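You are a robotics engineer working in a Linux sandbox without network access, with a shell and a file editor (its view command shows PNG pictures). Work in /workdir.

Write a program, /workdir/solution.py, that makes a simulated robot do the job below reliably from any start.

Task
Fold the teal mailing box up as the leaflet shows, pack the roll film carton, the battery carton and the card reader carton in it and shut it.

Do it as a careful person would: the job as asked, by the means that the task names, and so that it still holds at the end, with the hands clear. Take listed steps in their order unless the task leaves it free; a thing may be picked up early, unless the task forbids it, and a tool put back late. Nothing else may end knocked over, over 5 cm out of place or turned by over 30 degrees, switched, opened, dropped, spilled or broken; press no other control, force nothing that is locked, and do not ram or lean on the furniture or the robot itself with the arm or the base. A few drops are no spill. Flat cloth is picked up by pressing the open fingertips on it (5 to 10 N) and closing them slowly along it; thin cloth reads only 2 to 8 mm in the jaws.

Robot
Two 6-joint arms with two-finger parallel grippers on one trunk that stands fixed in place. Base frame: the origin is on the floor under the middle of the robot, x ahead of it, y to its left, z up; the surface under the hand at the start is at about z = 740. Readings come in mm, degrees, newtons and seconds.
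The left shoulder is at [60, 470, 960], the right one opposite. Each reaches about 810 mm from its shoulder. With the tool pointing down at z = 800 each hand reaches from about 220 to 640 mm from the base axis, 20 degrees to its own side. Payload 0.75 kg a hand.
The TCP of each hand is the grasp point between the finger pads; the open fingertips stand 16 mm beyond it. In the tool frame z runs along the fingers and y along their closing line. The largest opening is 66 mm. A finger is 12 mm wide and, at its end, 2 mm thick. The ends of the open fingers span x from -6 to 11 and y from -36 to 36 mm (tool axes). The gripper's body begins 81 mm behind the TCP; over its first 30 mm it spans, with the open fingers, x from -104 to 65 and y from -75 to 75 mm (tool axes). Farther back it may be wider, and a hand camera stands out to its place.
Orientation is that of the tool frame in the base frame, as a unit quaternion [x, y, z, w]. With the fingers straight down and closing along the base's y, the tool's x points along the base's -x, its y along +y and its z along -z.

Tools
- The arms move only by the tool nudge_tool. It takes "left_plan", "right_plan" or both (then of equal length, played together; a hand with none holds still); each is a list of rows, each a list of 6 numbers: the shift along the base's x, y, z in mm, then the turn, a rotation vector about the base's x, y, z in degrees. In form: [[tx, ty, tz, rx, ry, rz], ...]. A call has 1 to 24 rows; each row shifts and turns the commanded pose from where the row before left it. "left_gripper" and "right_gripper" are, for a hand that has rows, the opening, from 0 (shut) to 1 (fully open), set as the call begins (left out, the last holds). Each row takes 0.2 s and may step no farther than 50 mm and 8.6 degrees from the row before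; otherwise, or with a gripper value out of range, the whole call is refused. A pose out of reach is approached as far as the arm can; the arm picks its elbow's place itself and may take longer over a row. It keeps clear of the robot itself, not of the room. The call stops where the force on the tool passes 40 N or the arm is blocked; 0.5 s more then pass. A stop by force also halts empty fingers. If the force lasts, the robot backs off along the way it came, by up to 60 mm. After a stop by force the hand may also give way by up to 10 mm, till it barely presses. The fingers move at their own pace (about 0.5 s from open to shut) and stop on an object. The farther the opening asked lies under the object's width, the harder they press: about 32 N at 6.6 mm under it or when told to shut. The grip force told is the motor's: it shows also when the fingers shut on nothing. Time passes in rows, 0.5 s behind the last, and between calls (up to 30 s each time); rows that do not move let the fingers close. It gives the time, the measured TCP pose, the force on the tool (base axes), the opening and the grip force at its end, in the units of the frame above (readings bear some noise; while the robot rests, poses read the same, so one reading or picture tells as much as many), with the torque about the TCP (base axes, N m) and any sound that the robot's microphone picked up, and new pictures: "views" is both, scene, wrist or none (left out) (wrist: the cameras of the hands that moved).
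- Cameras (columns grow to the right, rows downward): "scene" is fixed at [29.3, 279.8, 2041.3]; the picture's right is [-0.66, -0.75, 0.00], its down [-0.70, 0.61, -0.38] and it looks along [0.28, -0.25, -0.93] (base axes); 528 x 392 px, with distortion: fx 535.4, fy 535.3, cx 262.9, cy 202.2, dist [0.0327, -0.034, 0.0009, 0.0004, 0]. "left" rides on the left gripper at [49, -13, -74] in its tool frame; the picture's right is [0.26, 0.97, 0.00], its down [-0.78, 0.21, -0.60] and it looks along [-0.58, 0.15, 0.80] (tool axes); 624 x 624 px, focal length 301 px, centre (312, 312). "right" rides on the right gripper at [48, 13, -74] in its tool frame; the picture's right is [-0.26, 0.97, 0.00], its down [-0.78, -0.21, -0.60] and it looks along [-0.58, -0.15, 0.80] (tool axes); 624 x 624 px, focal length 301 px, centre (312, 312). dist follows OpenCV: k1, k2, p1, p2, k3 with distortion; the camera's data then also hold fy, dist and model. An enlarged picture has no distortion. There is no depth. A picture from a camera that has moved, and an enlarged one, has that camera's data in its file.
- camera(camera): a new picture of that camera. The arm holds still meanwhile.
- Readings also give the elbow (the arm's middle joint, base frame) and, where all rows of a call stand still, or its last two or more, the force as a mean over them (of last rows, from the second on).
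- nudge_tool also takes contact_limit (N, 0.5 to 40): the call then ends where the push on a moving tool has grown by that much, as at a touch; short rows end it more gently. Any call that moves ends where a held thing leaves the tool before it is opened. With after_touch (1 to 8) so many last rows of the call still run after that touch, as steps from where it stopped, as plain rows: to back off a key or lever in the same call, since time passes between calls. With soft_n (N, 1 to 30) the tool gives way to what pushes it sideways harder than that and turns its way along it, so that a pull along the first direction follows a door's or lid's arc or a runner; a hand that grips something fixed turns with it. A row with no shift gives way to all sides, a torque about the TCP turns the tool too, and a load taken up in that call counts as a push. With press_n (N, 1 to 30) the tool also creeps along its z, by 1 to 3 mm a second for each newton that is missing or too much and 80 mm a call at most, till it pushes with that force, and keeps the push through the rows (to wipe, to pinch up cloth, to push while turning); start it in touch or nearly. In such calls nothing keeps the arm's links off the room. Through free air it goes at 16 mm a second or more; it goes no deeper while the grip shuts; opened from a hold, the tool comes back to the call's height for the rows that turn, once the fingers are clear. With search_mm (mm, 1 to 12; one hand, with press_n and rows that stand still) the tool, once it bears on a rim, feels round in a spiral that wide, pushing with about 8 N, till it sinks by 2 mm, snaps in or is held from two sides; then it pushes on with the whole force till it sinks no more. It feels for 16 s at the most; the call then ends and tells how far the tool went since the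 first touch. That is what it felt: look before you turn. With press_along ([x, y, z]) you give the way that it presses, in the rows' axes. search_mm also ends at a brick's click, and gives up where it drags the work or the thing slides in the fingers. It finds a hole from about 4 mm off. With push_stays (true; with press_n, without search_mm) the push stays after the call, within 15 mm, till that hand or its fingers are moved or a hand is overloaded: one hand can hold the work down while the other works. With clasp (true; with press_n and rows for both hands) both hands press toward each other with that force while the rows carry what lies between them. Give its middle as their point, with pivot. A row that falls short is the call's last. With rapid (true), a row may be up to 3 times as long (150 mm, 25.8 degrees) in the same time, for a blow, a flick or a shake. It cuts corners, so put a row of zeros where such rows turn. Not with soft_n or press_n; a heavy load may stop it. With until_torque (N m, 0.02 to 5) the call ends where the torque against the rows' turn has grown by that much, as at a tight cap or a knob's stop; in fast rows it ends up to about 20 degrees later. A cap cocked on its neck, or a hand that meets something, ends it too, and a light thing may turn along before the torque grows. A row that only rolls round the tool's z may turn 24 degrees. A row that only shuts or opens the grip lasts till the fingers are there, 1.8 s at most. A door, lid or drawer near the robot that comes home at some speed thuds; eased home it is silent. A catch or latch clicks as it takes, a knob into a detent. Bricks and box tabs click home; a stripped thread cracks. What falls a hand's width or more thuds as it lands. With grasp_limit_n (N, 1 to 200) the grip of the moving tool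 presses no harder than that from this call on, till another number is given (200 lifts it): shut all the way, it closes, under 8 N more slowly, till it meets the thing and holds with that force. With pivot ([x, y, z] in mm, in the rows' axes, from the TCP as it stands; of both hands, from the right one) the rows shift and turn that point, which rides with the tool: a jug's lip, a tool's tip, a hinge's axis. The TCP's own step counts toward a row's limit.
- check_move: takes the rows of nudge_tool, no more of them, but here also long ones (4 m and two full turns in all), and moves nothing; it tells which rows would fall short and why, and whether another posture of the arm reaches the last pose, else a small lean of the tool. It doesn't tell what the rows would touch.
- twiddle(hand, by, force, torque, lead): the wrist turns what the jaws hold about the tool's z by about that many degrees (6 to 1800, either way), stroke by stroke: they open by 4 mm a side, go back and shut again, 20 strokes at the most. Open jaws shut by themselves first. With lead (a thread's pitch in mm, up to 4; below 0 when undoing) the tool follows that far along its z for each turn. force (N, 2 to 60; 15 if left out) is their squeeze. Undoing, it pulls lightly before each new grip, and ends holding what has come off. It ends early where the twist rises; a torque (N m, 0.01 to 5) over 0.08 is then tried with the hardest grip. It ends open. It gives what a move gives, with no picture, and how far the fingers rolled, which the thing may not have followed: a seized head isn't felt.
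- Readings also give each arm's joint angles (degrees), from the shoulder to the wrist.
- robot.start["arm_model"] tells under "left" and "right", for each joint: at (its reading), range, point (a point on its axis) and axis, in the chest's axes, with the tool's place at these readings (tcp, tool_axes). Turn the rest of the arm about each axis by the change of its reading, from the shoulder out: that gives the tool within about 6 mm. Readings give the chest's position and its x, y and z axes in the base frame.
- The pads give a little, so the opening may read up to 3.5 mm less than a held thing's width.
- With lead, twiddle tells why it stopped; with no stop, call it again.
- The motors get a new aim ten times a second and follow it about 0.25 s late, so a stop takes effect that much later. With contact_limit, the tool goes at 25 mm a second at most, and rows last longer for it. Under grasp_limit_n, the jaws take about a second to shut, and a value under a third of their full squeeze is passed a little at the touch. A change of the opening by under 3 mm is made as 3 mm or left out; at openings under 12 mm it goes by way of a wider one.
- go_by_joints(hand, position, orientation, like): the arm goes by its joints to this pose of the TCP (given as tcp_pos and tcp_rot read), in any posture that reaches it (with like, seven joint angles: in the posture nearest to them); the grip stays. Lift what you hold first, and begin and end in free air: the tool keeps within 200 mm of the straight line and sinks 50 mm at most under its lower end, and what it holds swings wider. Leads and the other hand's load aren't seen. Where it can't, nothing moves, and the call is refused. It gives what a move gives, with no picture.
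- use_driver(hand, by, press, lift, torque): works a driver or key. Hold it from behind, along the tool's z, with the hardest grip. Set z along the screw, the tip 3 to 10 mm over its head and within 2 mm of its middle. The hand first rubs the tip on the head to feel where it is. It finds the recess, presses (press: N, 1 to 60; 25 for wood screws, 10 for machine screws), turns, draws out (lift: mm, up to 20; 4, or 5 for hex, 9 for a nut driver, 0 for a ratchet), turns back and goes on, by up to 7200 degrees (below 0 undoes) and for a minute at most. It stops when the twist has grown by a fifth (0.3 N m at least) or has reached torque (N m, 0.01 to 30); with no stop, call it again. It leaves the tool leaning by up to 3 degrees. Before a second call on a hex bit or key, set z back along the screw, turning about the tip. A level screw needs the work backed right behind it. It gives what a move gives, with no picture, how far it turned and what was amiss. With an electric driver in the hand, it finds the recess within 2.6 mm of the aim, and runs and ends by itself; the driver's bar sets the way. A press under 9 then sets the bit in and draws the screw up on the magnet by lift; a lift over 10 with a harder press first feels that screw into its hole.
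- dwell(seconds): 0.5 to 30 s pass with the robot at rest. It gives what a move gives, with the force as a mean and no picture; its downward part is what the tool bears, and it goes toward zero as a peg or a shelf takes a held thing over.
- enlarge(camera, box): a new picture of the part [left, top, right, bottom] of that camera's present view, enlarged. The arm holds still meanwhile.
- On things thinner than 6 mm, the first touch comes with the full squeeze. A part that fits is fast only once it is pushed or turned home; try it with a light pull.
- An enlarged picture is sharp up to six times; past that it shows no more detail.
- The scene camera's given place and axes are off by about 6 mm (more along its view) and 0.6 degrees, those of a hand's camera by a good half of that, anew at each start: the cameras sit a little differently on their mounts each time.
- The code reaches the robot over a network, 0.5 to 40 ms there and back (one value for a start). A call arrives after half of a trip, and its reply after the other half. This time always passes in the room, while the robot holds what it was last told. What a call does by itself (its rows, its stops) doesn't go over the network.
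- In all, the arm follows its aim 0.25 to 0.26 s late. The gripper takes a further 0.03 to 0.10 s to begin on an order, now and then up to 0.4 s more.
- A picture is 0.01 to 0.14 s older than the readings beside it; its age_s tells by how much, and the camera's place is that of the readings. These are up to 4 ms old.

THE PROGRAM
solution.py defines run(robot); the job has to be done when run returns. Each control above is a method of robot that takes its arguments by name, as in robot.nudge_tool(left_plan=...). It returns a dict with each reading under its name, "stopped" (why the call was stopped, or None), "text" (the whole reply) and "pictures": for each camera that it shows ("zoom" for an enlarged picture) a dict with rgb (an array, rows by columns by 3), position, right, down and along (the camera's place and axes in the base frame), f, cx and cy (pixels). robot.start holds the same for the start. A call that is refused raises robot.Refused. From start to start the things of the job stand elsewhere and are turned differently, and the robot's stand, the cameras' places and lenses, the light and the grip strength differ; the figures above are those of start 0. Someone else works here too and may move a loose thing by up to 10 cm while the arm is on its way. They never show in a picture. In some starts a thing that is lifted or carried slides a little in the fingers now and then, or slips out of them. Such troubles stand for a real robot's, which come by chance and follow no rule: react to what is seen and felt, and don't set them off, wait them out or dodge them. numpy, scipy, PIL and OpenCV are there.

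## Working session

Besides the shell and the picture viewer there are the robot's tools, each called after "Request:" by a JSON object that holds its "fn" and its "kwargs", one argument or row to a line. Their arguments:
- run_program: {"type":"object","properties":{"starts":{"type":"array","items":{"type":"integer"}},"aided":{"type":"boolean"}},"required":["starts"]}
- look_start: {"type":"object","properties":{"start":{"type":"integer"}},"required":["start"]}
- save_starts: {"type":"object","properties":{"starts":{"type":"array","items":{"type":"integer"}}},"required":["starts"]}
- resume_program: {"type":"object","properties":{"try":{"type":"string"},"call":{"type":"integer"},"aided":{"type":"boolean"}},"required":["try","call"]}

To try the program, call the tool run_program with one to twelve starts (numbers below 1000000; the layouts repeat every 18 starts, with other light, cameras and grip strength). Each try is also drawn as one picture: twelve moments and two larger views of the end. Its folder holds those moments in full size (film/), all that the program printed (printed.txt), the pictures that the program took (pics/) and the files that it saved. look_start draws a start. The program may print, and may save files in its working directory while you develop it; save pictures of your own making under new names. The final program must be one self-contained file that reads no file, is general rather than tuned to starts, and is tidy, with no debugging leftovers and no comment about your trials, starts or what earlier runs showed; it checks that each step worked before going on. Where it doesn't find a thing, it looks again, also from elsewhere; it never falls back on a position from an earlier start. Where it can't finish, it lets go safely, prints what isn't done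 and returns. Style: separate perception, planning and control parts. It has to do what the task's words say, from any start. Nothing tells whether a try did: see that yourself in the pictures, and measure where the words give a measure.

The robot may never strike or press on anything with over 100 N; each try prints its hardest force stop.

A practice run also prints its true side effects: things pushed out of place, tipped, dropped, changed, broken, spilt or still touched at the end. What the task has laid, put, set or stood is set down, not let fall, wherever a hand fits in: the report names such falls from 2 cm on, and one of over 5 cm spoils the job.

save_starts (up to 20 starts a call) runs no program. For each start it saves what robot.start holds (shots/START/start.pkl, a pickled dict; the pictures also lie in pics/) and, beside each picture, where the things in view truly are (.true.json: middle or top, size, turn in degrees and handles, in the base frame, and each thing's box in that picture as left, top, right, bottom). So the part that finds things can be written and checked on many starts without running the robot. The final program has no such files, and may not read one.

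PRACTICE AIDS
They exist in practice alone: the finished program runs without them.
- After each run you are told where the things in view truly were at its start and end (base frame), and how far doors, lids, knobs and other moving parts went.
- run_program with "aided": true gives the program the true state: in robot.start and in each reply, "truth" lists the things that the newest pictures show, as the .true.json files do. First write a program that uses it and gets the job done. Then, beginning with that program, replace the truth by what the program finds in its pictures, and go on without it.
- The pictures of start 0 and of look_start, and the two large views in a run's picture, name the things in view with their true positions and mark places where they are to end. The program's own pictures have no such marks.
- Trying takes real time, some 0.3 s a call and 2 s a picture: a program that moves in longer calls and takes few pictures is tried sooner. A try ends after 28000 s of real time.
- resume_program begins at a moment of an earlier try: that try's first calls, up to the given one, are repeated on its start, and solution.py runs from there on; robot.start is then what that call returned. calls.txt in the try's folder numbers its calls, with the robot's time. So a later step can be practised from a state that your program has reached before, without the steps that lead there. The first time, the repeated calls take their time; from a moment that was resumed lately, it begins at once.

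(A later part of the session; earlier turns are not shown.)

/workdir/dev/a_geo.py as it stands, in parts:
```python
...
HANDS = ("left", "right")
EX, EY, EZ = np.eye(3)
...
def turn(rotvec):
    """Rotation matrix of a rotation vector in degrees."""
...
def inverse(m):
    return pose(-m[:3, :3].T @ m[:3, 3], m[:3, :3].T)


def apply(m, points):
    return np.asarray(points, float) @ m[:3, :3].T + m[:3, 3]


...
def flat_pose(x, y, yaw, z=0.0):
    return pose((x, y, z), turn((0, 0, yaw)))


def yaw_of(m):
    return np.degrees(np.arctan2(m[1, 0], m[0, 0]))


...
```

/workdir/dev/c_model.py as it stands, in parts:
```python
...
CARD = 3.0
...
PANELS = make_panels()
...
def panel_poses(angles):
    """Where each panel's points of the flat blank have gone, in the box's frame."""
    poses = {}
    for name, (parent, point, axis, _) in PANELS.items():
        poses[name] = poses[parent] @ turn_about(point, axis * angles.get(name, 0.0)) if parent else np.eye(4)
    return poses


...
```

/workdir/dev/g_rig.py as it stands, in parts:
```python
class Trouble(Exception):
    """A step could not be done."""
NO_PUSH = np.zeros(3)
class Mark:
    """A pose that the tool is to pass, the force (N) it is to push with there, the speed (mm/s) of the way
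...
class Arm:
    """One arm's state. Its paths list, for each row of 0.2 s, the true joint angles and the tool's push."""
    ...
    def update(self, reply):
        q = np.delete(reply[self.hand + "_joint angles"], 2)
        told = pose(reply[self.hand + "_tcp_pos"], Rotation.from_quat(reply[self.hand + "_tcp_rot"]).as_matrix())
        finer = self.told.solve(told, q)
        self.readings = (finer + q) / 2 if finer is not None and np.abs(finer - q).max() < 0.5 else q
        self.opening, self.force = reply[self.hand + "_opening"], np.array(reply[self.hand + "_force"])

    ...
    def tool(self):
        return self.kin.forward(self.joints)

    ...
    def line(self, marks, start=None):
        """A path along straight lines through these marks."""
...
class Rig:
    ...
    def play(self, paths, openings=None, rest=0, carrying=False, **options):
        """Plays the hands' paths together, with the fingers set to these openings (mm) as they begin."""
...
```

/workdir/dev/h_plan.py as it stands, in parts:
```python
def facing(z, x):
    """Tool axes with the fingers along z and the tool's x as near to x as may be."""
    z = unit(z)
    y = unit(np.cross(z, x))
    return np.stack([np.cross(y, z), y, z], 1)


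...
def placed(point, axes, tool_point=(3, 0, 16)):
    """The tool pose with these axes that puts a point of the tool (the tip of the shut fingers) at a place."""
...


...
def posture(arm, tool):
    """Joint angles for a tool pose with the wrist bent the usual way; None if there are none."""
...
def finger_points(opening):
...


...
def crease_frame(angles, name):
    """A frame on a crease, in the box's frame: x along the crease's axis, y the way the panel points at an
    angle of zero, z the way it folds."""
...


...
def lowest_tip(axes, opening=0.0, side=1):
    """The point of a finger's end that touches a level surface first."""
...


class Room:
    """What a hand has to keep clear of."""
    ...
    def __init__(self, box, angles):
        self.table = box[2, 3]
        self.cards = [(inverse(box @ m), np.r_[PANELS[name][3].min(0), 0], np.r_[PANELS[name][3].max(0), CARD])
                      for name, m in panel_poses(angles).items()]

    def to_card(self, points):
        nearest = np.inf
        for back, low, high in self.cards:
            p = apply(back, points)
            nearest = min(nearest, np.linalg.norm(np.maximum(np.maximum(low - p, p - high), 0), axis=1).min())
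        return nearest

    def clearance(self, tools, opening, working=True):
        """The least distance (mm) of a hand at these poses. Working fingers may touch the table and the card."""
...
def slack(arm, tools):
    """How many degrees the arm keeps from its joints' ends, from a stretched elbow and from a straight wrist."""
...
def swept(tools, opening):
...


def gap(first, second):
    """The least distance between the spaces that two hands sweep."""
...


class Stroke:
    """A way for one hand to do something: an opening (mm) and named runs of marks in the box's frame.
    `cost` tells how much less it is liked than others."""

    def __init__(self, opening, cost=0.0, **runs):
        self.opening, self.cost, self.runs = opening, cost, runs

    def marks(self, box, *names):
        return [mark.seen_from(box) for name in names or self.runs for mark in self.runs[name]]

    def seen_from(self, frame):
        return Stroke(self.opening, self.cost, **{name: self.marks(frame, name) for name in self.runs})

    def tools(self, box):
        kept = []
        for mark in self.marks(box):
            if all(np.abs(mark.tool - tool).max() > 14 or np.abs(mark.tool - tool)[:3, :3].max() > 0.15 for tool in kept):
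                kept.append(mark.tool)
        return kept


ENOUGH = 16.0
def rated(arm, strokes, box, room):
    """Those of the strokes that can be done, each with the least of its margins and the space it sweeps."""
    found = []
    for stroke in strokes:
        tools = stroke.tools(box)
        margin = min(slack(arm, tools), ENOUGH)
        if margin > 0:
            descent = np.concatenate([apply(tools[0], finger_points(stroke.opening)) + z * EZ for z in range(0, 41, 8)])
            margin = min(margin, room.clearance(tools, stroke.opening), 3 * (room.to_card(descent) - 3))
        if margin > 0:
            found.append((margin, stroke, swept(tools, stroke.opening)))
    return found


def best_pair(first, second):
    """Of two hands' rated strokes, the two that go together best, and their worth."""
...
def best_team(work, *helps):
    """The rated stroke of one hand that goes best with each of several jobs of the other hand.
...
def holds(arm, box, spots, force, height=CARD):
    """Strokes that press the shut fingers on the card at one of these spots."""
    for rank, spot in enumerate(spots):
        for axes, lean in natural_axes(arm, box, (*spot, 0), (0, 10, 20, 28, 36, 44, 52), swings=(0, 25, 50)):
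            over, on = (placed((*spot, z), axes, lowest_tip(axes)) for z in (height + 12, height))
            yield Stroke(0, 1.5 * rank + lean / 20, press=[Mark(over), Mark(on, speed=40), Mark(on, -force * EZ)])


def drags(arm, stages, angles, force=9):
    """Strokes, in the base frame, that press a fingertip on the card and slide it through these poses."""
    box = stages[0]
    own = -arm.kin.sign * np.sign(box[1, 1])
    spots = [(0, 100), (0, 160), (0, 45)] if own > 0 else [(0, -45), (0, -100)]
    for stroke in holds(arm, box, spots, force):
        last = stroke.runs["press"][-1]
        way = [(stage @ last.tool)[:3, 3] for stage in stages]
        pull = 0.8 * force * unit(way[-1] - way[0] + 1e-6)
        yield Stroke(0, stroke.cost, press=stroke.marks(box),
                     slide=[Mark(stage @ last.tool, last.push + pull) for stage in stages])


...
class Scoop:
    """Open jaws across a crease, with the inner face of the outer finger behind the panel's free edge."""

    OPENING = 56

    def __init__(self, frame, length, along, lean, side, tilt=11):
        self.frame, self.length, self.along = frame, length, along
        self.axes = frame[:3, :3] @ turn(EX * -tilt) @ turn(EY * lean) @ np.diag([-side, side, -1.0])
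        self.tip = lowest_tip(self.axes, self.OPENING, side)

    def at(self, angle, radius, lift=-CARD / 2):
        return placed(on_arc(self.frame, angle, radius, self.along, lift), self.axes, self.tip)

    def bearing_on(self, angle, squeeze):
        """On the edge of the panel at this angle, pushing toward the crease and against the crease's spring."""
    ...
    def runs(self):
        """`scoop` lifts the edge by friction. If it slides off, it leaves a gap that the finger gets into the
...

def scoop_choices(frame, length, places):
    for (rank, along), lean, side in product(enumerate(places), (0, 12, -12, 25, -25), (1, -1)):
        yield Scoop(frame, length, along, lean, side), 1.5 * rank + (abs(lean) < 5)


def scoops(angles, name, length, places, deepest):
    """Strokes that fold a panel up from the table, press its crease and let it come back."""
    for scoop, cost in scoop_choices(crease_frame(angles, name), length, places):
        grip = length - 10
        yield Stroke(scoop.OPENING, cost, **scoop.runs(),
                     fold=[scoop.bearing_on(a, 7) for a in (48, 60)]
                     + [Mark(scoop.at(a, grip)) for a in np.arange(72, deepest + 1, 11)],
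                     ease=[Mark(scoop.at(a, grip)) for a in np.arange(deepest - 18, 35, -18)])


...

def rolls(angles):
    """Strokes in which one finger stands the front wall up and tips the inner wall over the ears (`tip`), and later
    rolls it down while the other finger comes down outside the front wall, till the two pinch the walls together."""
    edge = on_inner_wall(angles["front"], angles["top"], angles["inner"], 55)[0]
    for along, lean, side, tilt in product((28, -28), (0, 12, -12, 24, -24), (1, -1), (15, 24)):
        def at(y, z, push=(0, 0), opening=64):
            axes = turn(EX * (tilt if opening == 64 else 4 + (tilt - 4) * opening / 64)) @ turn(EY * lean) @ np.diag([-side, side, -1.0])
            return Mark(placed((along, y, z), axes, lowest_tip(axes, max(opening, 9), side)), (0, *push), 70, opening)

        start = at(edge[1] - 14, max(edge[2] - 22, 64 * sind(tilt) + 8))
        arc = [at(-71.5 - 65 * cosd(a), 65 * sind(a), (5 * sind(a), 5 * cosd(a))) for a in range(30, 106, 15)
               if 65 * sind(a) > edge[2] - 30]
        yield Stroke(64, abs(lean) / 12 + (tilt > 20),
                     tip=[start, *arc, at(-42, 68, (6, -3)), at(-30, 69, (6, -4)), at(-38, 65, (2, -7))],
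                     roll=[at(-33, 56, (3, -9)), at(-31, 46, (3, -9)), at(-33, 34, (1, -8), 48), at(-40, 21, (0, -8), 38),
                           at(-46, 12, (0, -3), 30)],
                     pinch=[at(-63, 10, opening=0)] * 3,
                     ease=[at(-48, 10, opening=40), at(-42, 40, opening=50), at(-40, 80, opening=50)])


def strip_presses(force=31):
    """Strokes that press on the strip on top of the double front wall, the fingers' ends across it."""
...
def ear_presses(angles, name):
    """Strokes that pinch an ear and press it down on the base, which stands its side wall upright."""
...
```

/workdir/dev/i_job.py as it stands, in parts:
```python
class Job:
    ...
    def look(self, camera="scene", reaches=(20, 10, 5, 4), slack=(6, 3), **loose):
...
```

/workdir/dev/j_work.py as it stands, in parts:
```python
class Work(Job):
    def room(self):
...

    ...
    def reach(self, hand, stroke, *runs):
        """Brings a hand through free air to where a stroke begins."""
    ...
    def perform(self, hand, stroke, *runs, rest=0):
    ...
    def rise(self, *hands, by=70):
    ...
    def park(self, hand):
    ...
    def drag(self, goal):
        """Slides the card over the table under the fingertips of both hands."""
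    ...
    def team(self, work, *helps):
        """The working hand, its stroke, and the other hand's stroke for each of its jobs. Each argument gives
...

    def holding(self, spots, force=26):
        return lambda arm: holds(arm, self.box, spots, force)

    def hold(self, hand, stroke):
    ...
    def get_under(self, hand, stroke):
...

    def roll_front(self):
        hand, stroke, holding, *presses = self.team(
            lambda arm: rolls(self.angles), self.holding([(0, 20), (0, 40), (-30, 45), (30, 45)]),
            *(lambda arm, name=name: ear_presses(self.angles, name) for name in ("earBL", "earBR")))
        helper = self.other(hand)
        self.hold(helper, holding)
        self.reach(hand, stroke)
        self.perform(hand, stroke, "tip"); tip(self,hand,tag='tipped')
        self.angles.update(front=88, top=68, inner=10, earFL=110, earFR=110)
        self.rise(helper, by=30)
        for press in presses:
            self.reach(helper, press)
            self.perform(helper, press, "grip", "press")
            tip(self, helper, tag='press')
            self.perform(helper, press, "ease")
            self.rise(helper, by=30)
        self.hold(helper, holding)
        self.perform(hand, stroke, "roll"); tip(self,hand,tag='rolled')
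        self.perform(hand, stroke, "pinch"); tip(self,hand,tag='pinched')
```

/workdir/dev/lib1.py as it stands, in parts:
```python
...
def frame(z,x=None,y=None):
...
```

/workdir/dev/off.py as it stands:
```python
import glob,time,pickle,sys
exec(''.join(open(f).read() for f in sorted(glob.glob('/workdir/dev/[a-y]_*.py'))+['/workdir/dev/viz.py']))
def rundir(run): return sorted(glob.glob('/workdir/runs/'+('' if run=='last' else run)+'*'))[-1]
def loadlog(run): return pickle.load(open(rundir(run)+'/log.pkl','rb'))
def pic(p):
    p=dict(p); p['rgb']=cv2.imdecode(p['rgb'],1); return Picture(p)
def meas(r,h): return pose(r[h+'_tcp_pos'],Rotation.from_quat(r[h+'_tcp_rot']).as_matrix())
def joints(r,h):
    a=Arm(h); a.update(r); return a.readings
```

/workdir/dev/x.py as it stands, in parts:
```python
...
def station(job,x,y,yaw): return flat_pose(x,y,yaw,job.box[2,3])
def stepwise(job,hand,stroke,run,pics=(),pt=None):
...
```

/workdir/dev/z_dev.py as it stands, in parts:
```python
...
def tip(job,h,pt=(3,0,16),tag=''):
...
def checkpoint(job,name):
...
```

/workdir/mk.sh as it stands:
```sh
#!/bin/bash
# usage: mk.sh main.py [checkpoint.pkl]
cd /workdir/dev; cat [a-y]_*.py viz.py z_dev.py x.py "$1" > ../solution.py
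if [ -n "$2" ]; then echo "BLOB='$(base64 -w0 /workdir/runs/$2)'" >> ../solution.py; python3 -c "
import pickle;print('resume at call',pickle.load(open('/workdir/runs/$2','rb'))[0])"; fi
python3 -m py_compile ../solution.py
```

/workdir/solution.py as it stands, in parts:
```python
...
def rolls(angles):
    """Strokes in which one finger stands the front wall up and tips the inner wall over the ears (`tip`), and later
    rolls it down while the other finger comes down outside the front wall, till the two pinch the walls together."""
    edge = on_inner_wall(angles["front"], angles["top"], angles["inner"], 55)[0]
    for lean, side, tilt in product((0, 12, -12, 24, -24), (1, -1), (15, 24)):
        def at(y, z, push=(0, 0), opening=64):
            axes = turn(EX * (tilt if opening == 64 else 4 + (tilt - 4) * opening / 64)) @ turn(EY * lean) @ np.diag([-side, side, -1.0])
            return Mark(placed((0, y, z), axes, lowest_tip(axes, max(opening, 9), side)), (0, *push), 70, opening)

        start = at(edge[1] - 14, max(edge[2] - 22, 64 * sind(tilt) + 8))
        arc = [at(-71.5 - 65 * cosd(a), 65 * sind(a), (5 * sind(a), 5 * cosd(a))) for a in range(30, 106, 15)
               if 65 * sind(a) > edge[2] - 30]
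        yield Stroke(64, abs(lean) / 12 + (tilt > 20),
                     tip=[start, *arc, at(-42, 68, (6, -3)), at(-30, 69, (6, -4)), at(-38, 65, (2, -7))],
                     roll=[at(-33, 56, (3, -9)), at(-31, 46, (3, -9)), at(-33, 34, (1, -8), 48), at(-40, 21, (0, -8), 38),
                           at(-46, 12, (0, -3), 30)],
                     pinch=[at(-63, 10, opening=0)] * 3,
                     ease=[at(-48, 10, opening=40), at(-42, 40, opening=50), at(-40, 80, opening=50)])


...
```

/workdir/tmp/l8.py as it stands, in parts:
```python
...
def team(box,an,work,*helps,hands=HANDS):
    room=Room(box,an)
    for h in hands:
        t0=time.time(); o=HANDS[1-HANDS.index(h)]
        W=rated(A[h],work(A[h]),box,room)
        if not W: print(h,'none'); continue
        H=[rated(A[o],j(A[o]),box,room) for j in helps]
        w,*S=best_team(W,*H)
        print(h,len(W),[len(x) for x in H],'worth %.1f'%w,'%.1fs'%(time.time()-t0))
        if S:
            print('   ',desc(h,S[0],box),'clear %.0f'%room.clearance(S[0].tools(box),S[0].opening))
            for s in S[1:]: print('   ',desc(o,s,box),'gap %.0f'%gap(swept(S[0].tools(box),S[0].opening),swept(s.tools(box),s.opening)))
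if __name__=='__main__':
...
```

```bash
cd /workdir && python3 - <<'E'
s=open('dev/h_plan.py').read()
s=s.replace("def rolls(angles):","def rolls(angles, along):")
s=s.replace("for along, lean, side, tilt in product((28, -28), (0,","for lean, side, tilt in product((0,")
open('dev/h_plan.py','w').write(s)
s=open('dev/j_work.py').read()
s=s.replace("lambda arm: rolls(self.angles),","lambda arm: rolls(self.angles, 28 * np.sign(self.box[0, 0])),")
s=s.replace('''    def holding(self''','''    def beside(self, hand, strokes):
        """The best of these strokes for one hand while the other stays where it is."""
        other = self.arms[self.other(hand)]
        staying = ENOUGH, Stroke(0), swept([other.tool], round(other.opening))
        stroke = best_pair([staying], rated(self.arms[hand], strokes, self.box, self.room()))[2]
        if stroke is None:
            raise Trouble(f"no room for the {hand} hand")
        return stroke

    def lean_on(self, hand, force, rest=2, **options):
        """The hand stays where it is aimed and pushes with this force, given in the box's frame."""
        arm = self.arms[hand]
        self.rig.play({hand: arm.line([Mark(arm.aimed_tool, self.box[:3, :3] @ force)])}, rest=rest, **options)

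    def holding(self''')
s+='''        self.angles.update(front=90, top=75, inner=105, earFL=90, earFR=90, sideL=89, sideR=89)
        self.rise(helper, by=30)
        press = self.beside(helper, strip_presses())
        self.lean_on(hand, -8 * EZ, rest=4, openings={hand: 0}, grasp_limit_n=10); tip(self,hand,tag='limited')
        self.hold(helper, press)
        for force, squeeze in ((16, 10), (25, 10), (15, 7)):
            self.lean_on(hand, -force * EZ, rest=3, openings={hand: 0}, grasp_limit_n=squeeze); tip(self,hand,tag='seat')
        self.lean_on(hand, NO_PUSH, openings={hand: 20}, grasp_limit_n=200)
        self.rise(helper, by=30)
        self.perform(hand, stroke, "ease")
        self.angles.update(top=90, inner=90)
        self.rise(*HANDS)
'''
open('dev/j_work.py','w').write(s)
E
cat > dev/m1.py <<'E'
def main(job):
    ONLY.extend(['front','top','inner','sideL','sideR'])
    job.roll_front()
    for h in HANDS: job.park(h)
    job.look(); checkpoint(job,'seated')
E
./mk.sh m1.py 023_start5/ck_lifted.pkl
```

```text
resume at call 151
```

Request:
{"fn": "resume_program", "kwargs": {
  "try": "023_start5",
  "call": 151,
  "aided": true
}}

```text
start 5: the program ran to its end; ended at 424 s after 22 calls; force stops 1, the hardest at 45 N; side effects: order box inner is still touched; order box right back ear is still touched; picture: runs/032_start5/film.png
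truly, at the start (base frame, mm): teal mailing box middle [352.0, 77.0, 741.0], turned -2.0 degrees; roll film carton middle [536.0, -252.0, 762.0], turned 82.0 degrees; teal mailing box inside top [352.0, 79.0, 743.0], turned -2.0 degrees; battery carton middle [453.0, -230.0, 759.0], turned 73.0 degrees; card reader carton middle [369.0, -217.0, 758.0], turned 81.0 degrees; teal mailing box front wall middle [348.0, -21.0, 741.0], turned to -0.0 degrees (shut 90.0, open 0.0); teal mailing box wall top middle [347.0, -51.0, 741.0], turned to -0.0 degrees (shut 90.0, open 0.0); teal mailing box left side middle [239.0, 82.0, 741.0], turned to -0.0 degrees (shut 90.0, open 0.0); teal mailing box right side middle [465.0, 73.0, 741.0], turned to -0.0 degrees (shut 90.0, open 0.0); teal mailing box back wall middle [356.0, 176.0, 741.0], turned to -0.0 degrees (shut 90.0, open 0.0); teal mailing box inner wall middle [345.0, -80.0, 741.0], turned to -0.0 degrees (shut 90.0, open 0.0); teal mailing box left front ear middle [235.0, -15.0, 741.0], turned to -0.0 degrees (shut 90.0, open 0.0); teal mailing box right front ear middle [461.0, -25.0, 741.0], turned to -0.0 degrees (shut 90.0, open 0.0); teal mailing box left back ear middle [243.0, 180.0, 741.0], turned to 0.0 degrees (shut 90.0, open 0.0); teal mailing box right back ear middle [469.0, 170.0, 741.0], turned to 0.0 degrees (shut 90.0, open 0.0); mail order leaflet middle [633.0, 101.0, 873.0], turned -103.0 degrees
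truly, at the end (base frame, mm): teal mailing box middle [308.0, 112.0, 741.0], turned -7.0 degrees; roll film carton middle [536.0, -252.0, 762.0], turned 82.0 degrees; teal mailing box inside top [308.0, 114.0, 743.0], turned -7.0 degrees; battery carton middle [453.0, -230.0, 759.0], turned 73.0 degrees; card reader carton middle [369.0, -217.0, 758.0], turned 81.0 degrees; teal mailing box wall top middle [300.0, 44.0, 796.0], turned to 60.0 degrees (shut 90.0, open 0.0); teal mailing box inner wall middle [303.0, 71.0, 807.0], turned to 8.7 degrees (shut 90.0, open 0.0); teal mailing box front wall middle [300.0, 41.0, 768.0], turned to 90.1 degrees (shut 90.0, open 0.0); teal mailing box right front ear middle [356.0, 37.0, 767.0], turned to 89.6 degrees (shut 90.0, open 0.0); teal mailing box back wall middle [320.0, 210.0, 742.0], turned to 0.1 degrees (shut 90.0, open 0.0); teal mailing box right back ear middle [374.0, 180.0, 767.0], turned to 75.0 degrees (shut 90.0, open 0.0); teal mailing box left back ear middle [258.0, 196.0, 769.0], turned to 72.0 degrees (shut 90.0, open 0.0); teal mailing box right side middle [393.0, 102.0, 768.0], turned to 92.0 degrees (shut 90.0, open 0.0); teal mailing box left front ear middle [242.0, 51.0, 769.0], turned to 89.7 degrees (shut 90.0, open 0.0); teal mailing box left side middle [221.0, 122.0, 768.0], turned to 87.9 degrees (shut 90.0, open 0.0); teal mailing box lid middle [331.0, 302.0, 742.0], turned to -0.1 degrees (shut 90.0, open 0.0)
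truly, parts that move: teal mailing box front wall turns from 90 (shut) to 0 (open) degrees: -0 at the start, -0 to 97.5 on the way, 90.1 at the end; teal mailing box wall top turns from 90 (shut) to 0 (open) degrees: -0 at the start, -0 to 61.9 on the way, 60 at the end; teal mailing box left side turns from 90 (shut) to 0 (open) degrees: -0 at the start, -0 to 91.8 on the way, 87.9 at the end; teal mailing box right side turns from 90 (shut) to 0 (open) degrees: -0 at the start, -0 to 92 on the way, 92 at the end; teal mailing box back wall turns from 90 (shut) to 0 (open) degrees: -0 at the start, -0 to 0.9 on the way, 0.1 at the end; teal mailing box inner wall turns from 90 (shut) to 0 (open) degrees: -0 at the start, -0 to 9.3 on the way, 8.7 at the end; teal mailing box left front ear turns from 90 (shut) to 0 (open) degrees: -0 at the start, -0 to 124.3 on the way, 89.7 at the end; teal mailing box right front ear turns from 90 (shut) to 0 (open) degrees: -0 at the start, -0 to 124.1 on the way, 89.6 at the end
TROUBLE a move was cut short: stopped in row 5 (left hand): the force on the tool passed its limit at 45 N (the readings are from after the stop); the commanded pose is now the measured one
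```

```bash
cd /workdir && cut -c1-250 runs/032_start5/log.txt
```

```text
team right 8.5
#153 hold left tip [ 1.3 40.4  3.5] err [1.  0.4 0.5] F [-0.7  0.2 24.3] o 0.0 TRUE [306.0, 108.0, 741.0]-6.0/0 front=20 sideL=68 sideR=69 top=11
#156 tipped right tip [ 27.7 -65.6  61.4] err [-0.1  3.4  4.7] F [ 6.1 13.1  3.2] o 64.8 TRUE [306.0, 108.0, 741.0]-6.0/0 front=98 inner=8 sideL=71 sideR=71 top=52
#161 press left tip [-37.4  83.2  34.6] err [ 2.2 -0.4  2.1] F [-5.9  7.1 18.5] o 3.4 TRUE [308.0, 110.0, 742.0]-5.0/1 front=91 inner=9 sideL=92 sideR=72 top=62
#168 press left tip [43.2 81.3 36.9] err [ 4.2 -0.4  4.3] F [ 0.7  2.  21.8] o 3.6 TRUE [306.0, 111.0, 741.0]-5.0/0 front=90 inner=9 sideR=92 top=60
#173 !! stops so far: 1, the hardest at 45 N
#173 !! stopped in row 5 (left hand): the force on the tool passed its limit at 45 N (the readings are from after the stop); the commanded pose is now the measured one
TROUBLE a move was cut short: stopped in row 5 (left hand): the force on the tool passed its limit at 45 N (the readings are from after the stop); the commanded pose is now the measured one
real s 85
```

```bash
cd /workdir && python3 - <<'E'
exec(open('dev/off.py').read())
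C=loadlog('032')
for i,(n,k,r,_) in enumerate(C):
    if i>=14: print(152+i,n,{a:(len(b) if 'plan' in a else round(b*66)) for a,b in k.items() if 'plan' in a or 'gripper' in a},r['left_tcp_pos'],r['left_force'],r['left_opening'],r['left_gripper_force'],r['t'], [ (t['name'][17:],t['now']) for t in r['truth'] if 'back ear' in t['name']])
print(np.array(C[-1][1]['left_plan']))
E
```

```text
166 nudge_tool {'left_plan': 3} [373.3, 186.0, 807.9] [1.9, -0.4, 4.4] 26.4 0.1 413.7 [('right back ear', 73.6), ('left back ear', 72.1)]
167 nudge_tool {'left_plan': 3, 'left_gripper': 0} [374.5, 187.8, 806.9] [0.3, 1.6, 8.1] 2.8 20.9 415.1 [('right back ear', 73.8), ('left back ear', 72.1)]
168 nudge_tool {'left_plan': 4} [358.9, 187.8, 793.1] [0.9, 1.9, 21.8] 3.6 21.1 416.4 [('right back ear', 75.4), ('left back ear', 72.1)]
169 nudge_tool {'left_plan': 1} [359.8, 188.7, 794.6] [-1.7, 0.5, -7.1] 3.6 20.6 417.3 [('right back ear', 74.4), ('left back ear', 72.1)]
170 nudge_tool {'left_plan': 1, 'left_gripper': 26} [360.5, 188.2, 795.4] [0.8, -0.7, -4.9] 25.6 0.0 418.2 [('right back ear', 74.3), ('left back ear', 72.0)]
171 nudge_tool {'left_plan': 2} [363.6, 187.4, 824.7] [-0.2, -0.3, -6.2] 25.6 0.0 419.2 [('right back ear', 74.3), ('left back ear', 72.0)]
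172 nudge_tool {'left_plan': 10, 'left_gripper': 0} [320.5, 153.6, 773.3] [-4.4, 2.2, 3.8] 0.0 16.5 421.8 [('right back ear', 74.3), ('left back ear', 72.0)]
173 nudge_tool {'left_plan': 5} [321.3, 151.0, 767.0] [-0.8, 0.0, 2.4] 0.0 16.2 423.6 [('right back ear', 75.0), ('left back ear', 72.0)]
[[  0.   -0.    0.   -0.   -0.   -0. ]
 [  0.1  -0.   -6.1   0.   -0.    0. ]
 [  0.1  -0.   -6.1   0.   -0.    0. ]
 [ -7.5   7.4 -11.3   1.6   1.   -0.4]
 [ -4.5   5.2  -9.3   1.3   0.7  -0.3]]
```

View /workdir/runs/032_start5/film.png

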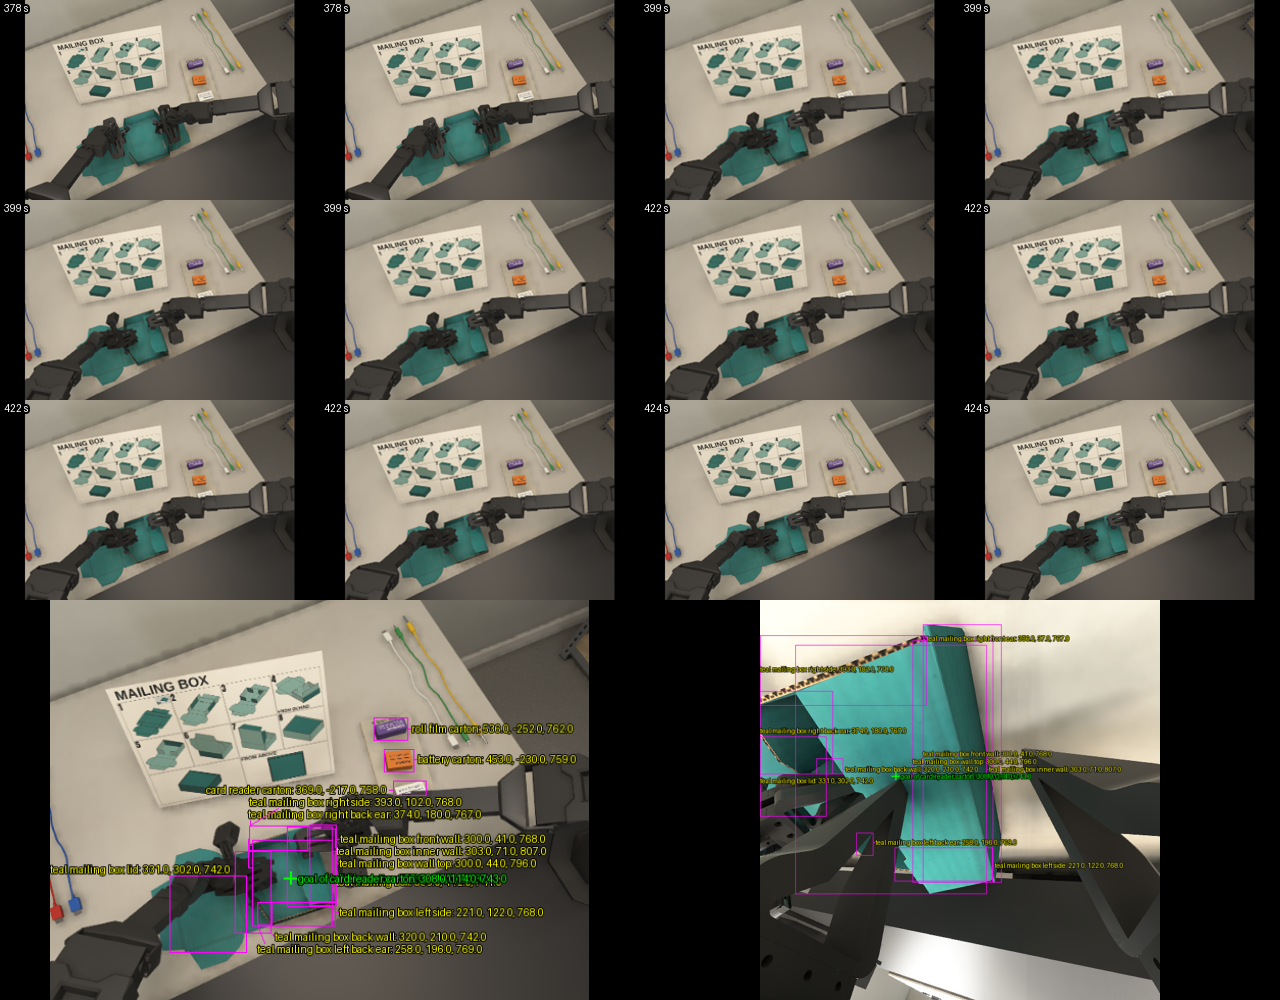

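```bash
cd /workdir && python3 - <<'E'
s=open('dev/h_plan.py').read()
s=s.replace('''        self.cards = [(inverse(box @ m), np.r_[PANELS[name][3].min(0), 0], np.r_[PANELS[name][3].max(0), CARD])
                      for name, m in panel_poses(angles).items()]

    def to_card(self, points):
        nearest = np.inf
        for back, low, high in self.cards:
            p = apply(back, points)
            nearest = min(nearest, np.linalg.norm(np.maximum(np.maximum(low - p, p - high), 0), axis=1).min())
        return nearest
''','''        self.cards = {name: (inverse(box @ m), np.r_[PANELS[name][3].min(0), 0], np.r_[PANELS[name][3].max(0), CARD])
                      for name, m in panel_poses(angles).items()}
        self.lying = {name for name, m in panel_poses(angles).items() if m[2, 2] > 0.99}

    def to_card(self, points, but=()):
        nearest = np.inf
        for name, (back, low, high) in self.cards.items():
            if name not in but:
                p = apply(back, points)
                nearest = min(nearest, np.linalg.norm(np.maximum(np.maximum(low - p, p - high), 0), axis=1).min())
        return nearest
''')
s=s.replace('''    `cost` tells how much less it is liked than others."""

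    def __init__(self, opening, cost=0.0, **runs):
        self.opening, self.cost, self.runs = opening, cost, runs
''','''    `cost` tells how much less it is liked than others. `touches` names the standing panels that the fingers
    may come near."""

    def __init__(self, opening, cost=0.0, touches=PANELS, **runs):
        self.opening, self.cost, self.touches, self.runs = opening, cost, touches, runs
''')
s=s.replace("return Stroke(self.opening, self.cost, **{","return Stroke(self.opening, self.cost, self.touches, **{")
s=s.replace('''3 * (room.to_card(descent) - 3))
''','''3 * (room.to_card(descent) - 3))
        if margin > 0 and stroke.touches is not PANELS:
            fingers = np.concatenate([apply(tool, finger_points(stroke.opening)) for tool in tools])
            margin = min(margin, 2 * (room.to_card(fingers, room.lying.union(stroke.touches)) - 4))
''')
s=s.replace("yield Stroke(0, 1.5 * rank + lean / 20, press=","yield Stroke(0, 1.5 * rank + lean / 20, (), press=")
s=s.replace("yield Stroke(0, stroke.cost, press=stroke.marks(box),","yield Stroke(0, stroke.cost, (), press=stroke.marks(box),")
s=s.replace('''            if all(np.abs(mark.tool - tool).max() > 14 or''','''            if all(np.abs(mark.tool - tool).max() > 10 or''')
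open('dev/h_plan.py','w').write(s)
s=open('dev/j_work.py').read()
a=s.index('    def roll_front'); 
s=s[:a]+'''    def roll_front(self):
        spots = [(0, 20), (0, 35), (-25, 30), (25, 30)]
        upright = {**self.angles, "sideL": 90, "sideR": 90}
        hand, stroke, holding, *presses = self.team(
            lambda arm: rolls(self.angles, 28 * np.sign(self.box[0, 0])), self.holding(spots),
            *(lambda arm, name=name: ear_presses(self.angles, name) for name in ("earBL", "earBR")))
        helper = self.other(hand)
        self.hold(helper, holding)
        self.reach(hand, stroke)
        self.perform(hand, stroke, "tip"); tip(self,hand,tag='tipped')
        self.angles.update(front=88, top=68, inner=10, earFL=110, earFR=110)
        self.rise(helper, by=30)
        for press, side in zip(presses, "LR"):
            self.reach(helper, press)
            self.perform(helper, press, "grip", "press")
            tip(self, helper, tag='press')
            self.perform(helper, press, "ease")
            self.angles.update({"side" + side: 88, "earF" + side: 90})
            self.rise(helper, by=30)
        self.hold(helper, self.beside(helper, self.holding(spots)(self.arms[helper]), stroke, "roll", "pinch"))
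        self.perform(hand, stroke, "roll"); tip(self,hand,tag='rolled')
        self.perform(hand, stroke, "pinch"); tip(self,hand,tag='pinched')
        self.angles.update(front=90, top=75, inner=105)
        self.rise(helper, by=30)
        press = self.beside(helper, strip_presses())
        self.lean_on(hand, -8 * EZ, rest=4, openings={hand: 0}, grasp_limit_n=10); tip(self,hand,tag='limited')
        self.hold(helper, press)
        for force, squeeze in ((16, 10), (25, 10), (15, 7)):
            self.lean_on(hand, -force * EZ, rest=3, openings={hand: 0}, grasp_limit_n=squeeze); tip(self,hand,tag='seat')
        self.lean_on(hand, NO_PUSH, openings={hand: 20}, grasp_limit_n=200)
        self.rise(helper, by=30)
        self.perform(hand, stroke, "ease")
        self.angles.update(top=90, inner=90)
        self.rise(*HANDS)
'''
s=s.replace('''    def beside(self, hand, strokes):
        """The best of these strokes for one hand while the other stays where it is."""
        other = self.arms[self.other(hand)]
        staying = ENOUGH, Stroke(0), swept([other.tool], round(other.opening))
''','''    def beside(self, hand, strokes, busy=Stroke(0), *runs):
        """The best of these strokes for one hand while the other stays where it is or goes on with its stroke."""
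        other = self.arms[self.other(hand)]
        tools = [other.tool] + [mark.tool for mark in busy.marks(self.box, *runs)]
        staying = ENOUGH, Stroke(0), swept(tools, round(other.opening))
''')
open('dev/j_work.py','w').write(s)
E
./mk.sh m1.py 023_start5/ck_lifted.pkl
```

```text
resume at call 151
```

Request:
{"fn": "resume_program", "kwargs": {
  "try": "023_start5",
  "call": 151,
  "aided": true
}}

```text
start 5: the program ran to its end; ended at 462 s after 42 calls; force stops 0; side effects: none; picture: runs/033_start5/film.png
truly, at the start (base frame, mm): teal mailing box middle [352.0, 77.0, 741.0], turned -2.0 degrees; roll film carton middle [536.0, -252.0, 762.0], turned 82.0 degrees; teal mailing box inside top [352.0, 79.0, 743.0], turned -2.0 degrees; battery carton middle [453.0, -230.0, 759.0], turned 73.0 degrees; card reader carton middle [369.0, -217.0, 758.0], turned 81.0 degrees; teal mailing box front wall middle [348.0, -21.0, 741.0], turned to -0.0 degrees (shut 90.0, open 0.0); teal mailing box wall top middle [347.0, -51.0, 741.0], turned to -0.0 degrees (shut 90.0, open 0.0); teal mailing box left side middle [239.0, 82.0, 741.0], turned to -0.0 degrees (shut 90.0, open 0.0); teal mailing box right side middle [465.0, 73.0, 741.0], turned to -0.0 degrees (shut 90.0, open 0.0); teal mailing box back wall middle [356.0, 176.0, 741.0], turned to -0.0 degrees (shut 90.0, open 0.0); teal mailing box inner wall middle [345.0, -80.0, 741.0], turned to -0.0 degrees (shut 90.0, open 0.0); teal mailing box left front ear middle [235.0, -15.0, 741.0], turned to -0.0 degrees (shut 90.0, open 0.0); teal mailing box right front ear middle [461.0, -25.0, 741.0], turned to -0.0 degrees (shut 90.0, open 0.0); teal mailing box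 left back ear middle [243.0, 180.0, 741.0], turned to 0.0 degrees (shut 90.0, open 0.0); teal mailing box right back ear middle [469.0, 170.0, 741.0], turned to 0.0 degrees (shut 90.0, open 0.0); mail order leaflet middle [633.0, 101.0, 873.0], turned -103.0 degrees
truly, at the end (base frame, mm): teal mailing box middle [304.0, 111.0, 741.0], turned -9.0 degrees; roll film carton middle [536.0, -252.0, 762.0], turned 82.0 degrees; teal mailing box inside top [304.0, 113.0, 743.0], turned -9.0 degrees; battery carton middle [453.0, -230.0, 759.0], turned 73.0 degrees; card reader carton middle [369.0, -217.0, 758.0], turned 81.0 degrees; teal mailing box lid flap middle [347.0, 388.0, 742.0], turned to 0.4 degrees (shut 90.0, open 0.0); yellow plug middle [439.0, -451.0, 747.0], turned -90.0 degrees; blue plug middle [449.0, 560.0, 746.0], turned -90.0 degrees; green plug middle [447.0, -414.0, 746.0], turned -90.0 degrees; teal mailing box left lid wing middle [234.0, 319.0, 742.0], turned to 0.4 degrees (shut 90.0, open 0.0); teal mailing box lid middle [334.0, 300.0, 742.0], turned to -0.0 degrees (shut 90.0, open 0.0); white plug middle [450.0, -380.0, 745.0], turned -90.0 degrees; red plug middle [449.0, 600.0, 746.0], turned -90.0 degrees; teal mailing box right lid wing middle [435.0, 288.0, 742.0], turned to 0.3 degrees (shut 90.0, open 0.0); teal mailing box left back ear middle [247.0, 199.0, 776.0], turned to 71.4 degrees (shut 90.0, open 0.0); teal mailing box back wall middle [319.0, 209.0, 742.0], turned to 0.0 degrees (shut 90.0, open 0.0)
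truly, parts that move: teal mailing box front wall turns from 90 (shut) to 0 (open) degrees: -0 at the start, -0 to 99.5 on the way, 56 at the end; teal mailing box wall top turns from 90 (shut) to 0 (open) degrees: -0 at the start, -0 to 97.9 on the way, 53.6 at the end; teal mailing box left side turns from 90 (shut) to 0 (open) degrees: -0 at the start, -0 to 90.4 on the way, 69.7 at the end; teal mailing box right side turns from 90 (shut) to 0 (open) degrees: -0 at the start, -0 to 91.9 on the way, 71.4 at the end; teal mailing box back wall turns from 90 (shut) to 0 (open) degrees: -0 at the start, -0.7 to 0.7 on the way, 0 at the end; teal mailing box inner wall turns from 90 (shut) to 0 (open) degrees: -0 at the start, -0 to 68.8 on the way, 38.7 at the end; teal mailing box left front ear turns from 90 (shut) to 0 (open) degrees: -0 at the start, -0 to 146.8 on the way, 77.5 at the end; teal mailing box right front ear turns from 90 (shut) to 0 (open) degrees: -0 at the start, -0 to 127.2 on the way, 75.6 at the end
```

```bash
cd /workdir && cut -c1-250 runs/033_start5/log.txt
```

```text
team right 1.1
#153 hold left tip [-22.1  24.2   5.1] err [ 1.6 -1.3  0.4] F [ 2.7 -2.1 18.2] o 0.0 TRUE [306.0, 108.0, 741.0]-6.0/0 front=20 sideL=68 sideR=69 top=11
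#155 tipped right tip [ 23.9 -65.9  61.8] err [0.8 3.3 4.1] F [ 7.8 13.9  2.8] o 64.8 TRUE [306.0, 109.0, 741.0]-6.0/0 front=100 inner=10 sideL=68 sideR=68 top=48
#160 press left tip [-40.9  81.4  35.9] err [-1.3 -2.2  3.3] F [-11.3   5.2  21.1] o 2.2 TRUE [307.0, 110.0, 741.0]-4.0/0 front=94 inner=10 sideL=84 sideR=68 top=54
#167 press left tip [42.5 83.5 34.3] err [3.5 1.8 1.7] F [ 3.6  1.2 21.5] o 3.6 TRUE [307.0, 111.0, 742.0]-4.0/1 front=91 inner=12 sideR=92 top=57
#172 hold left tip [-23.2  24.9   4.8] err [ 0.6 -0.6  0.1] F [ 2.6  0.5 24.4] o 0.0 TRUE [307.0, 113.0, 741.0]-5.0/0 front=90 inner=11 sideL=80 sideR=88 top=55
#176 rolled right tip [ 21.  -57.   14.5] err [-2.1  4.   3.9] F [ -8.3 -14.    5.3] o 30.4 TRUE [307.0, 113.0, 741.0]-5.0/0 front=90 inner=60 sideL=90 sideR=90 top=97
#177 pinched right tip [ 17.8 -58.5  15.6] err [-5.3  9.   4.9] F [-7.1 -8.1  0.1] o 22.4 TRUE [305.0, 112.0, 741.0]-6.0/0 front=89 inner=65 sideL=90 sideR=90 top=96
#179 limited right tip [ 18.3 -61.7  15.8] err [-4.8  5.9  5.1] F [ 0.1  6.3 14.9] o 22.4 TRUE [305.0, 109.0, 741.0]-6.0/0 front=89 inner=66 sideL=90 sideR=90 top=95
#182 hold left tip [-65.6 -68.1  56.9] err [ 0.4 -1.1 -0.1] F [ 1.3 -2.7 26.6] o 0.0 TRUE [305.0, 109.0, 741.0]-6.0/0 front=89 inner=68 sideL=90 sideR=90 top=93
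#183 seat right tip [ 18.8 -61.8  16. ] err [-4.3  5.8  5.3] F [ 1.3  5.4 20.7] o 22.0 TRUE [305.0, 109.0, 741.0]-6.0/0 front=89 inner=68 sideL=90 sideR=90 top=93
#184 seat right tip [ 18.8 -61.8  16. ] err [-4.3  5.7  5.3] F [-3.7 -3.1 24.8] o 22.0 TRUE [305.0, 109.0, 741.0]-6.0/0 front=89 inner=68 sideL=90 sideR=90 top=93
#185 seat right tip [ 18.8 -62.9  15.2] err [-4.3  4.7  4.5] F [-0.9  1.3  3.4] o 22.4 TRUE [306.0, 108.0, 742.0]-7.0/0 front=89 inner=68 sideL=90 sideR=90 top=93
#193 fit scene share 0.45 n 188 box [307.7 115.1 739.5] -8.5 front=90 top=90 inner=90 sideL=88 earFL=90 earBL=71 sideR=88 earFR=90 earBR=73 TRUE [304.0, 111.0, 741.0]-9.0/0 
CHECKPOINT seated 193
real s 154
```

```bash
cd /workdir
python3 - <<'E'
s=open('dev/h_plan.py').read()
s=s.replace('''def rolls(angles''','''def strip_holds(force=27):
    """Strokes that hold the strip beside the inner wall's crease flat, the fingers' ends along it."""
    for along, lean, tilt, flip in product((-45, 45, -60, 60), (0, 12, 24, 36), (24, 16, 8), (1, -1)):
        axes = turn(EX * -tilt) @ turn(EY * lean * np.sign(along)) @ facing(-EZ, flip * EX)
        over, on = (placed((along, PANELS["inner"][1][1] + 1, z), axes, lowest_tip(axes)) for z in (CARD + 12, CARD))
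        yield Stroke(0, lean / 24 + (24 - tilt) / 3, (), press=[Mark(over), Mark(on, speed=40), Mark(on, -force * EZ)])


def rolls(angles''')
open('dev/h_plan.py','w').write(s)
E
cat > tmp/l9.py <<'E'
exec(open('tmp/l8.py').read().split("if __name__")[0])
an=dict(front=0,top=0,inner=0,sideL=68,sideR=69,earFL=72,earFR=72,earBL=72,earBR=72)
for box in (flat_pose(315,172,0,740),flat_pose(335,160,0,740),flat_pose(335,160,-15,740),flat_pose(335,160,15,740)):
    team(box,an,lambda a:scoops(an,'inner',52.1,(0,-20,20),84),lambda a:strip_holds())
    team(box,an,lambda a:scoops(an,'inner',55,(-45,45),84),lambda a:strip_holds())
E
python3 tmp/l9.py
```

```text
Traceback (most recent call last):
  File "/workdir/tmp/l9.py", line 1, in <module>
    exec(open('tmp/l8.py').read().split("if __name__")[0])
    ~~~~^^^^^^^^^^^^^^^^^^^^^^^^^^^^^^^^^^^^^^^^^^^^^^^^^^
  File "<string>", line 1
    exec(open('tmp/l4.py').read().split("
                                        ^
SyntaxError: unterminated string literal (detected at line 1)
```

```bash
cd /workdir && cat > tmp/pl.py <<'E'
exec(open('/workdir/dev/off.py').read())
A={h:Arm(h) for h in HANDS}
def desc(h,s,box):
    t=s.tools(box); z=box[:3,:3].T@t[0][:3,2]; return f"{h} tip {apply(inverse(box)@t[0],(3,0,16)).round()} z {z.round(2)} x {(box[:3,:3].T@t[0][:3,0]).round(1)} q {posture(A[h],t[0]).round()} slack {slack(A[h],t):.0f} cost {s.cost:.1f}"
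def team(box,an,work,*helps,hands=HANDS):
    room=Room(box,an)
    for h in hands:
        t0=time.time(); o=HANDS[1-HANDS.index(h)]
        W=rated(A[h],work(A[h]),box,room)
        if not W: print(box[:2,3],round(yaw_of(box)),h,'none'); continue
        H=[rated(A[o],j(A[o]),box,room) for j in helps]
        if not helps:
            m,s,_=max(W,key=lambda c:c[0]-c[1].cost); w,S=m-s.cost,[s]
        else: w,*S=best_team(W,*H)
        print(box[:2,3],round(yaw_of(box)),h,len(W),[len(x) for x in H],'worth %.1f'%w,'%.1fs'%(time.time()-t0))
        if S:
            print('   ',desc(h,S[0],box),'clear %.0f'%room.clearance(S[0].tools(box),S[0].opening))
            for s in S[1:]: print('   ',desc(o,s,box),'gap %.0f'%gap(swept(S[0].tools(box),S[0].opening),swept(s.tools(box),s.opening)))
E
sed -i "1s|.*|exec(open('tmp/pl.py').read())|" tmp/l9.py; python3 tmp/l9.py
```

```text
[315. 172.] 0 left 19 [4] worth -inf 0.4s
[315. 172.] 0 right 24 [15] worth -2.8 1.0s
    right tip [ -15. -163.   21.] z [ 0.4  0.2 -0.9] x [-0.9  0.1 -0.4] q [ 71.  40.  91. -36.  36. 100.] slack 23 cost 3.0 clear 23
    left tip [  40. -130.   17.] z [-0.4 -0.1 -0.9] x [-0.9  0.1  0.4] q [46. 57. 58. 23. 78. 37.] slack 9 cost 6.3 gap 25
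[315. 172.] 0 left 12 [4] worth -inf 0.2s
[315. 172.] 0 right 14 [15] worth -1.4 0.8s
    right tip [ -40. -166.   20.] z [ 0.2  0.2 -1. ] x [-1.   0.  -0.2] q [ 68.  39.  90. -12.  37.  78.] slack 24 cost 1.5 clear 17
    left tip [  40. -130.   17.] z [-0.4 -0.1 -0.9] x [-0.9  0.1  0.4] q [46. 57. 58. 23. 78. 37.] slack 9 cost 6.3 gap 18
[335. 160.] 0 left 16 [7] worth -inf 0.7s
[335. 160.] 0 right 25 [17] worth -3.0 0.9s
    right tip [ -15. -163.   21.] z [ 0.4  0.2 -0.9] x [-0.9  0.1 -0.4] q [ 68.  40.  92. -36.  34.  98.] slack 23 cost 3.0 clear 27
    left tip [  55. -130.   16.] z [-0.2 -0.1 -1. ] x [-1.   0.   0.2] q [47. 56. 57. 15. 70. 41.] slack 10 cost 5.8 gap 22
[335. 160.] 0 left 9 [7] worth -inf 0.2s
[335. 160.] 0 right 15 [17] worth 1.2 0.8s
    right tip [ -40. -166.   21.] z [ 0.4  0.2 -0.9] x [-0.9  0.1 -0.4] q [ 71.  38.  95. -38.  34. 103.] slack 23 cost 1.5 clear 18
    left tip [  60. -130.   15.] z [ 0.  -0.1 -1. ] x [-1.  0.  0.] q [50. 50. 68.  6. 56. 47.] slack 16 cost 5.3 gap 21
[335. 160.] -15 left 14 [3] worth -inf 0.5s
[335. 160.] -15 right 21 [14] worth -4.3 1.3s
    right tip [   5. -163.   21.] z [ 0.4  0.2 -0.9] x [-0.9  0.1 -0.4] q [ 73.  42.  87. -36.  45. 115.] slack 20 cost 0.0 clear 14
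    left tip [  40. -130.   17.] z [-0.4 -0.1 -0.9] x [-0.9  0.1  0.4] q [50. 63. 45. 20. 89. 30.] slack 3 cost 6.3 gap 14
[335. 160.] -15 left 10 [3] worth -inf 0.4s
[335. 160.] -15 right 14 [14] worth -inf 1.0s
[335. 160.] 15 left 9 [11] worth -inf 0.6s
[335. 160.] 15 right 20 [19] worth -4.4 1.4s
    right tip [ -15. -163.   21.] z [ 0.4  0.2 -0.9] x [ 0.9 -0.1  0.4] q [  62.   40.   91.  -26.   26. -110.] slack 14 cost 3.0 clear 19
    left tip [  60. -130.   15.] z [-0.  -0.1 -1. ] x [-1. -0.  0.] q [47. 50. 68.  5. 55. 60.] slack 16 cost 5.3 gap 16
[335. 160.] 15 left 3 [11] worth -inf 0.3s
[335. 160.] 15 right 11 [19] worth 0.1 0.8s
    right tip [ -40. -166.   21.] z [ 0.4  0.2 -0.9] x [-0.9  0.1 -0.4] q [ 63.  38.  96. -29.  24.  74.] slack 13 cost 1.5 clear 38
    left tip [  60. -130.   15.] z [-0.  -0.1 -1. ] x [-1. -0.  0.] q [47. 50. 68.  5. 55. 60.] slack 16 cost 5.3 gap 21
```

```bash
cd /workdir && python3 - <<'E'
s=open('dev/h_plan.py').read()
s=s.replace('''    OPENING = 56

    def __init__(self, frame, length, along, lean, side, tilt=11):
        self.frame, self.length, self.along = frame, length, along''','''    def __init__(self, frame, length, along, lean, side, opening, tilt=11):
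        self.frame, self.length, self.along, self.opening = frame, length, along, opening''')
s=s.replace("lowest_tip(self.axes, self.OPENING, side)","lowest_tip(self.axes, opening, side)")
s=s.replace("def scoop_choices(frame, length, places):","def scoop_choices(frame, length, places, opening=56):").replace("Scoop(frame, length, along, lean, side),","Scoop(frame, length, along, lean, side, opening),")
s=s.replace("def scoops(angles, name, length, places, deepest):","def scoops(angles, name, length, places, deepest, opening=56):").replace("scoop_choices(crease_frame(angles, name), length, places):","scoop_choices(crease_frame(angles, name), length, places, opening):")
s=s.replace("scoop.OPENING","scoop.opening")
open('dev/h_plan.py','w').write(s)
E
cat > dev/m1.py <<'E'
def main(job):
    ONLY.extend(['front','top','inner','earFL','earFR'])
    hand,stroke,holding=job.team(lambda a:scoops(job.angles,'inner',55,(-45,45),83,38),lambda a:strip_holds())
    job.hold(job.other(hand),holding); tip(job,job.other(hand),lowest_tip(holding.runs['press'][0].tool[:3,:3]))
    job.get_under(hand,stroke)
    stepwise(job,hand,stroke,'fold'); tip(job,job.other(hand))
    job.perform(hand,stroke,'ease'); job.angles.update(inner=30,top=5)
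    job.rise(*HANDS); job.look(inner=15,top=10); 
    job.drag(station(job,310,110,-8)); checkpoint(job,'creased')
E
./mk.sh m1.py 018_start5/ck_ears.pkl
```

```text
resume at call 132
```

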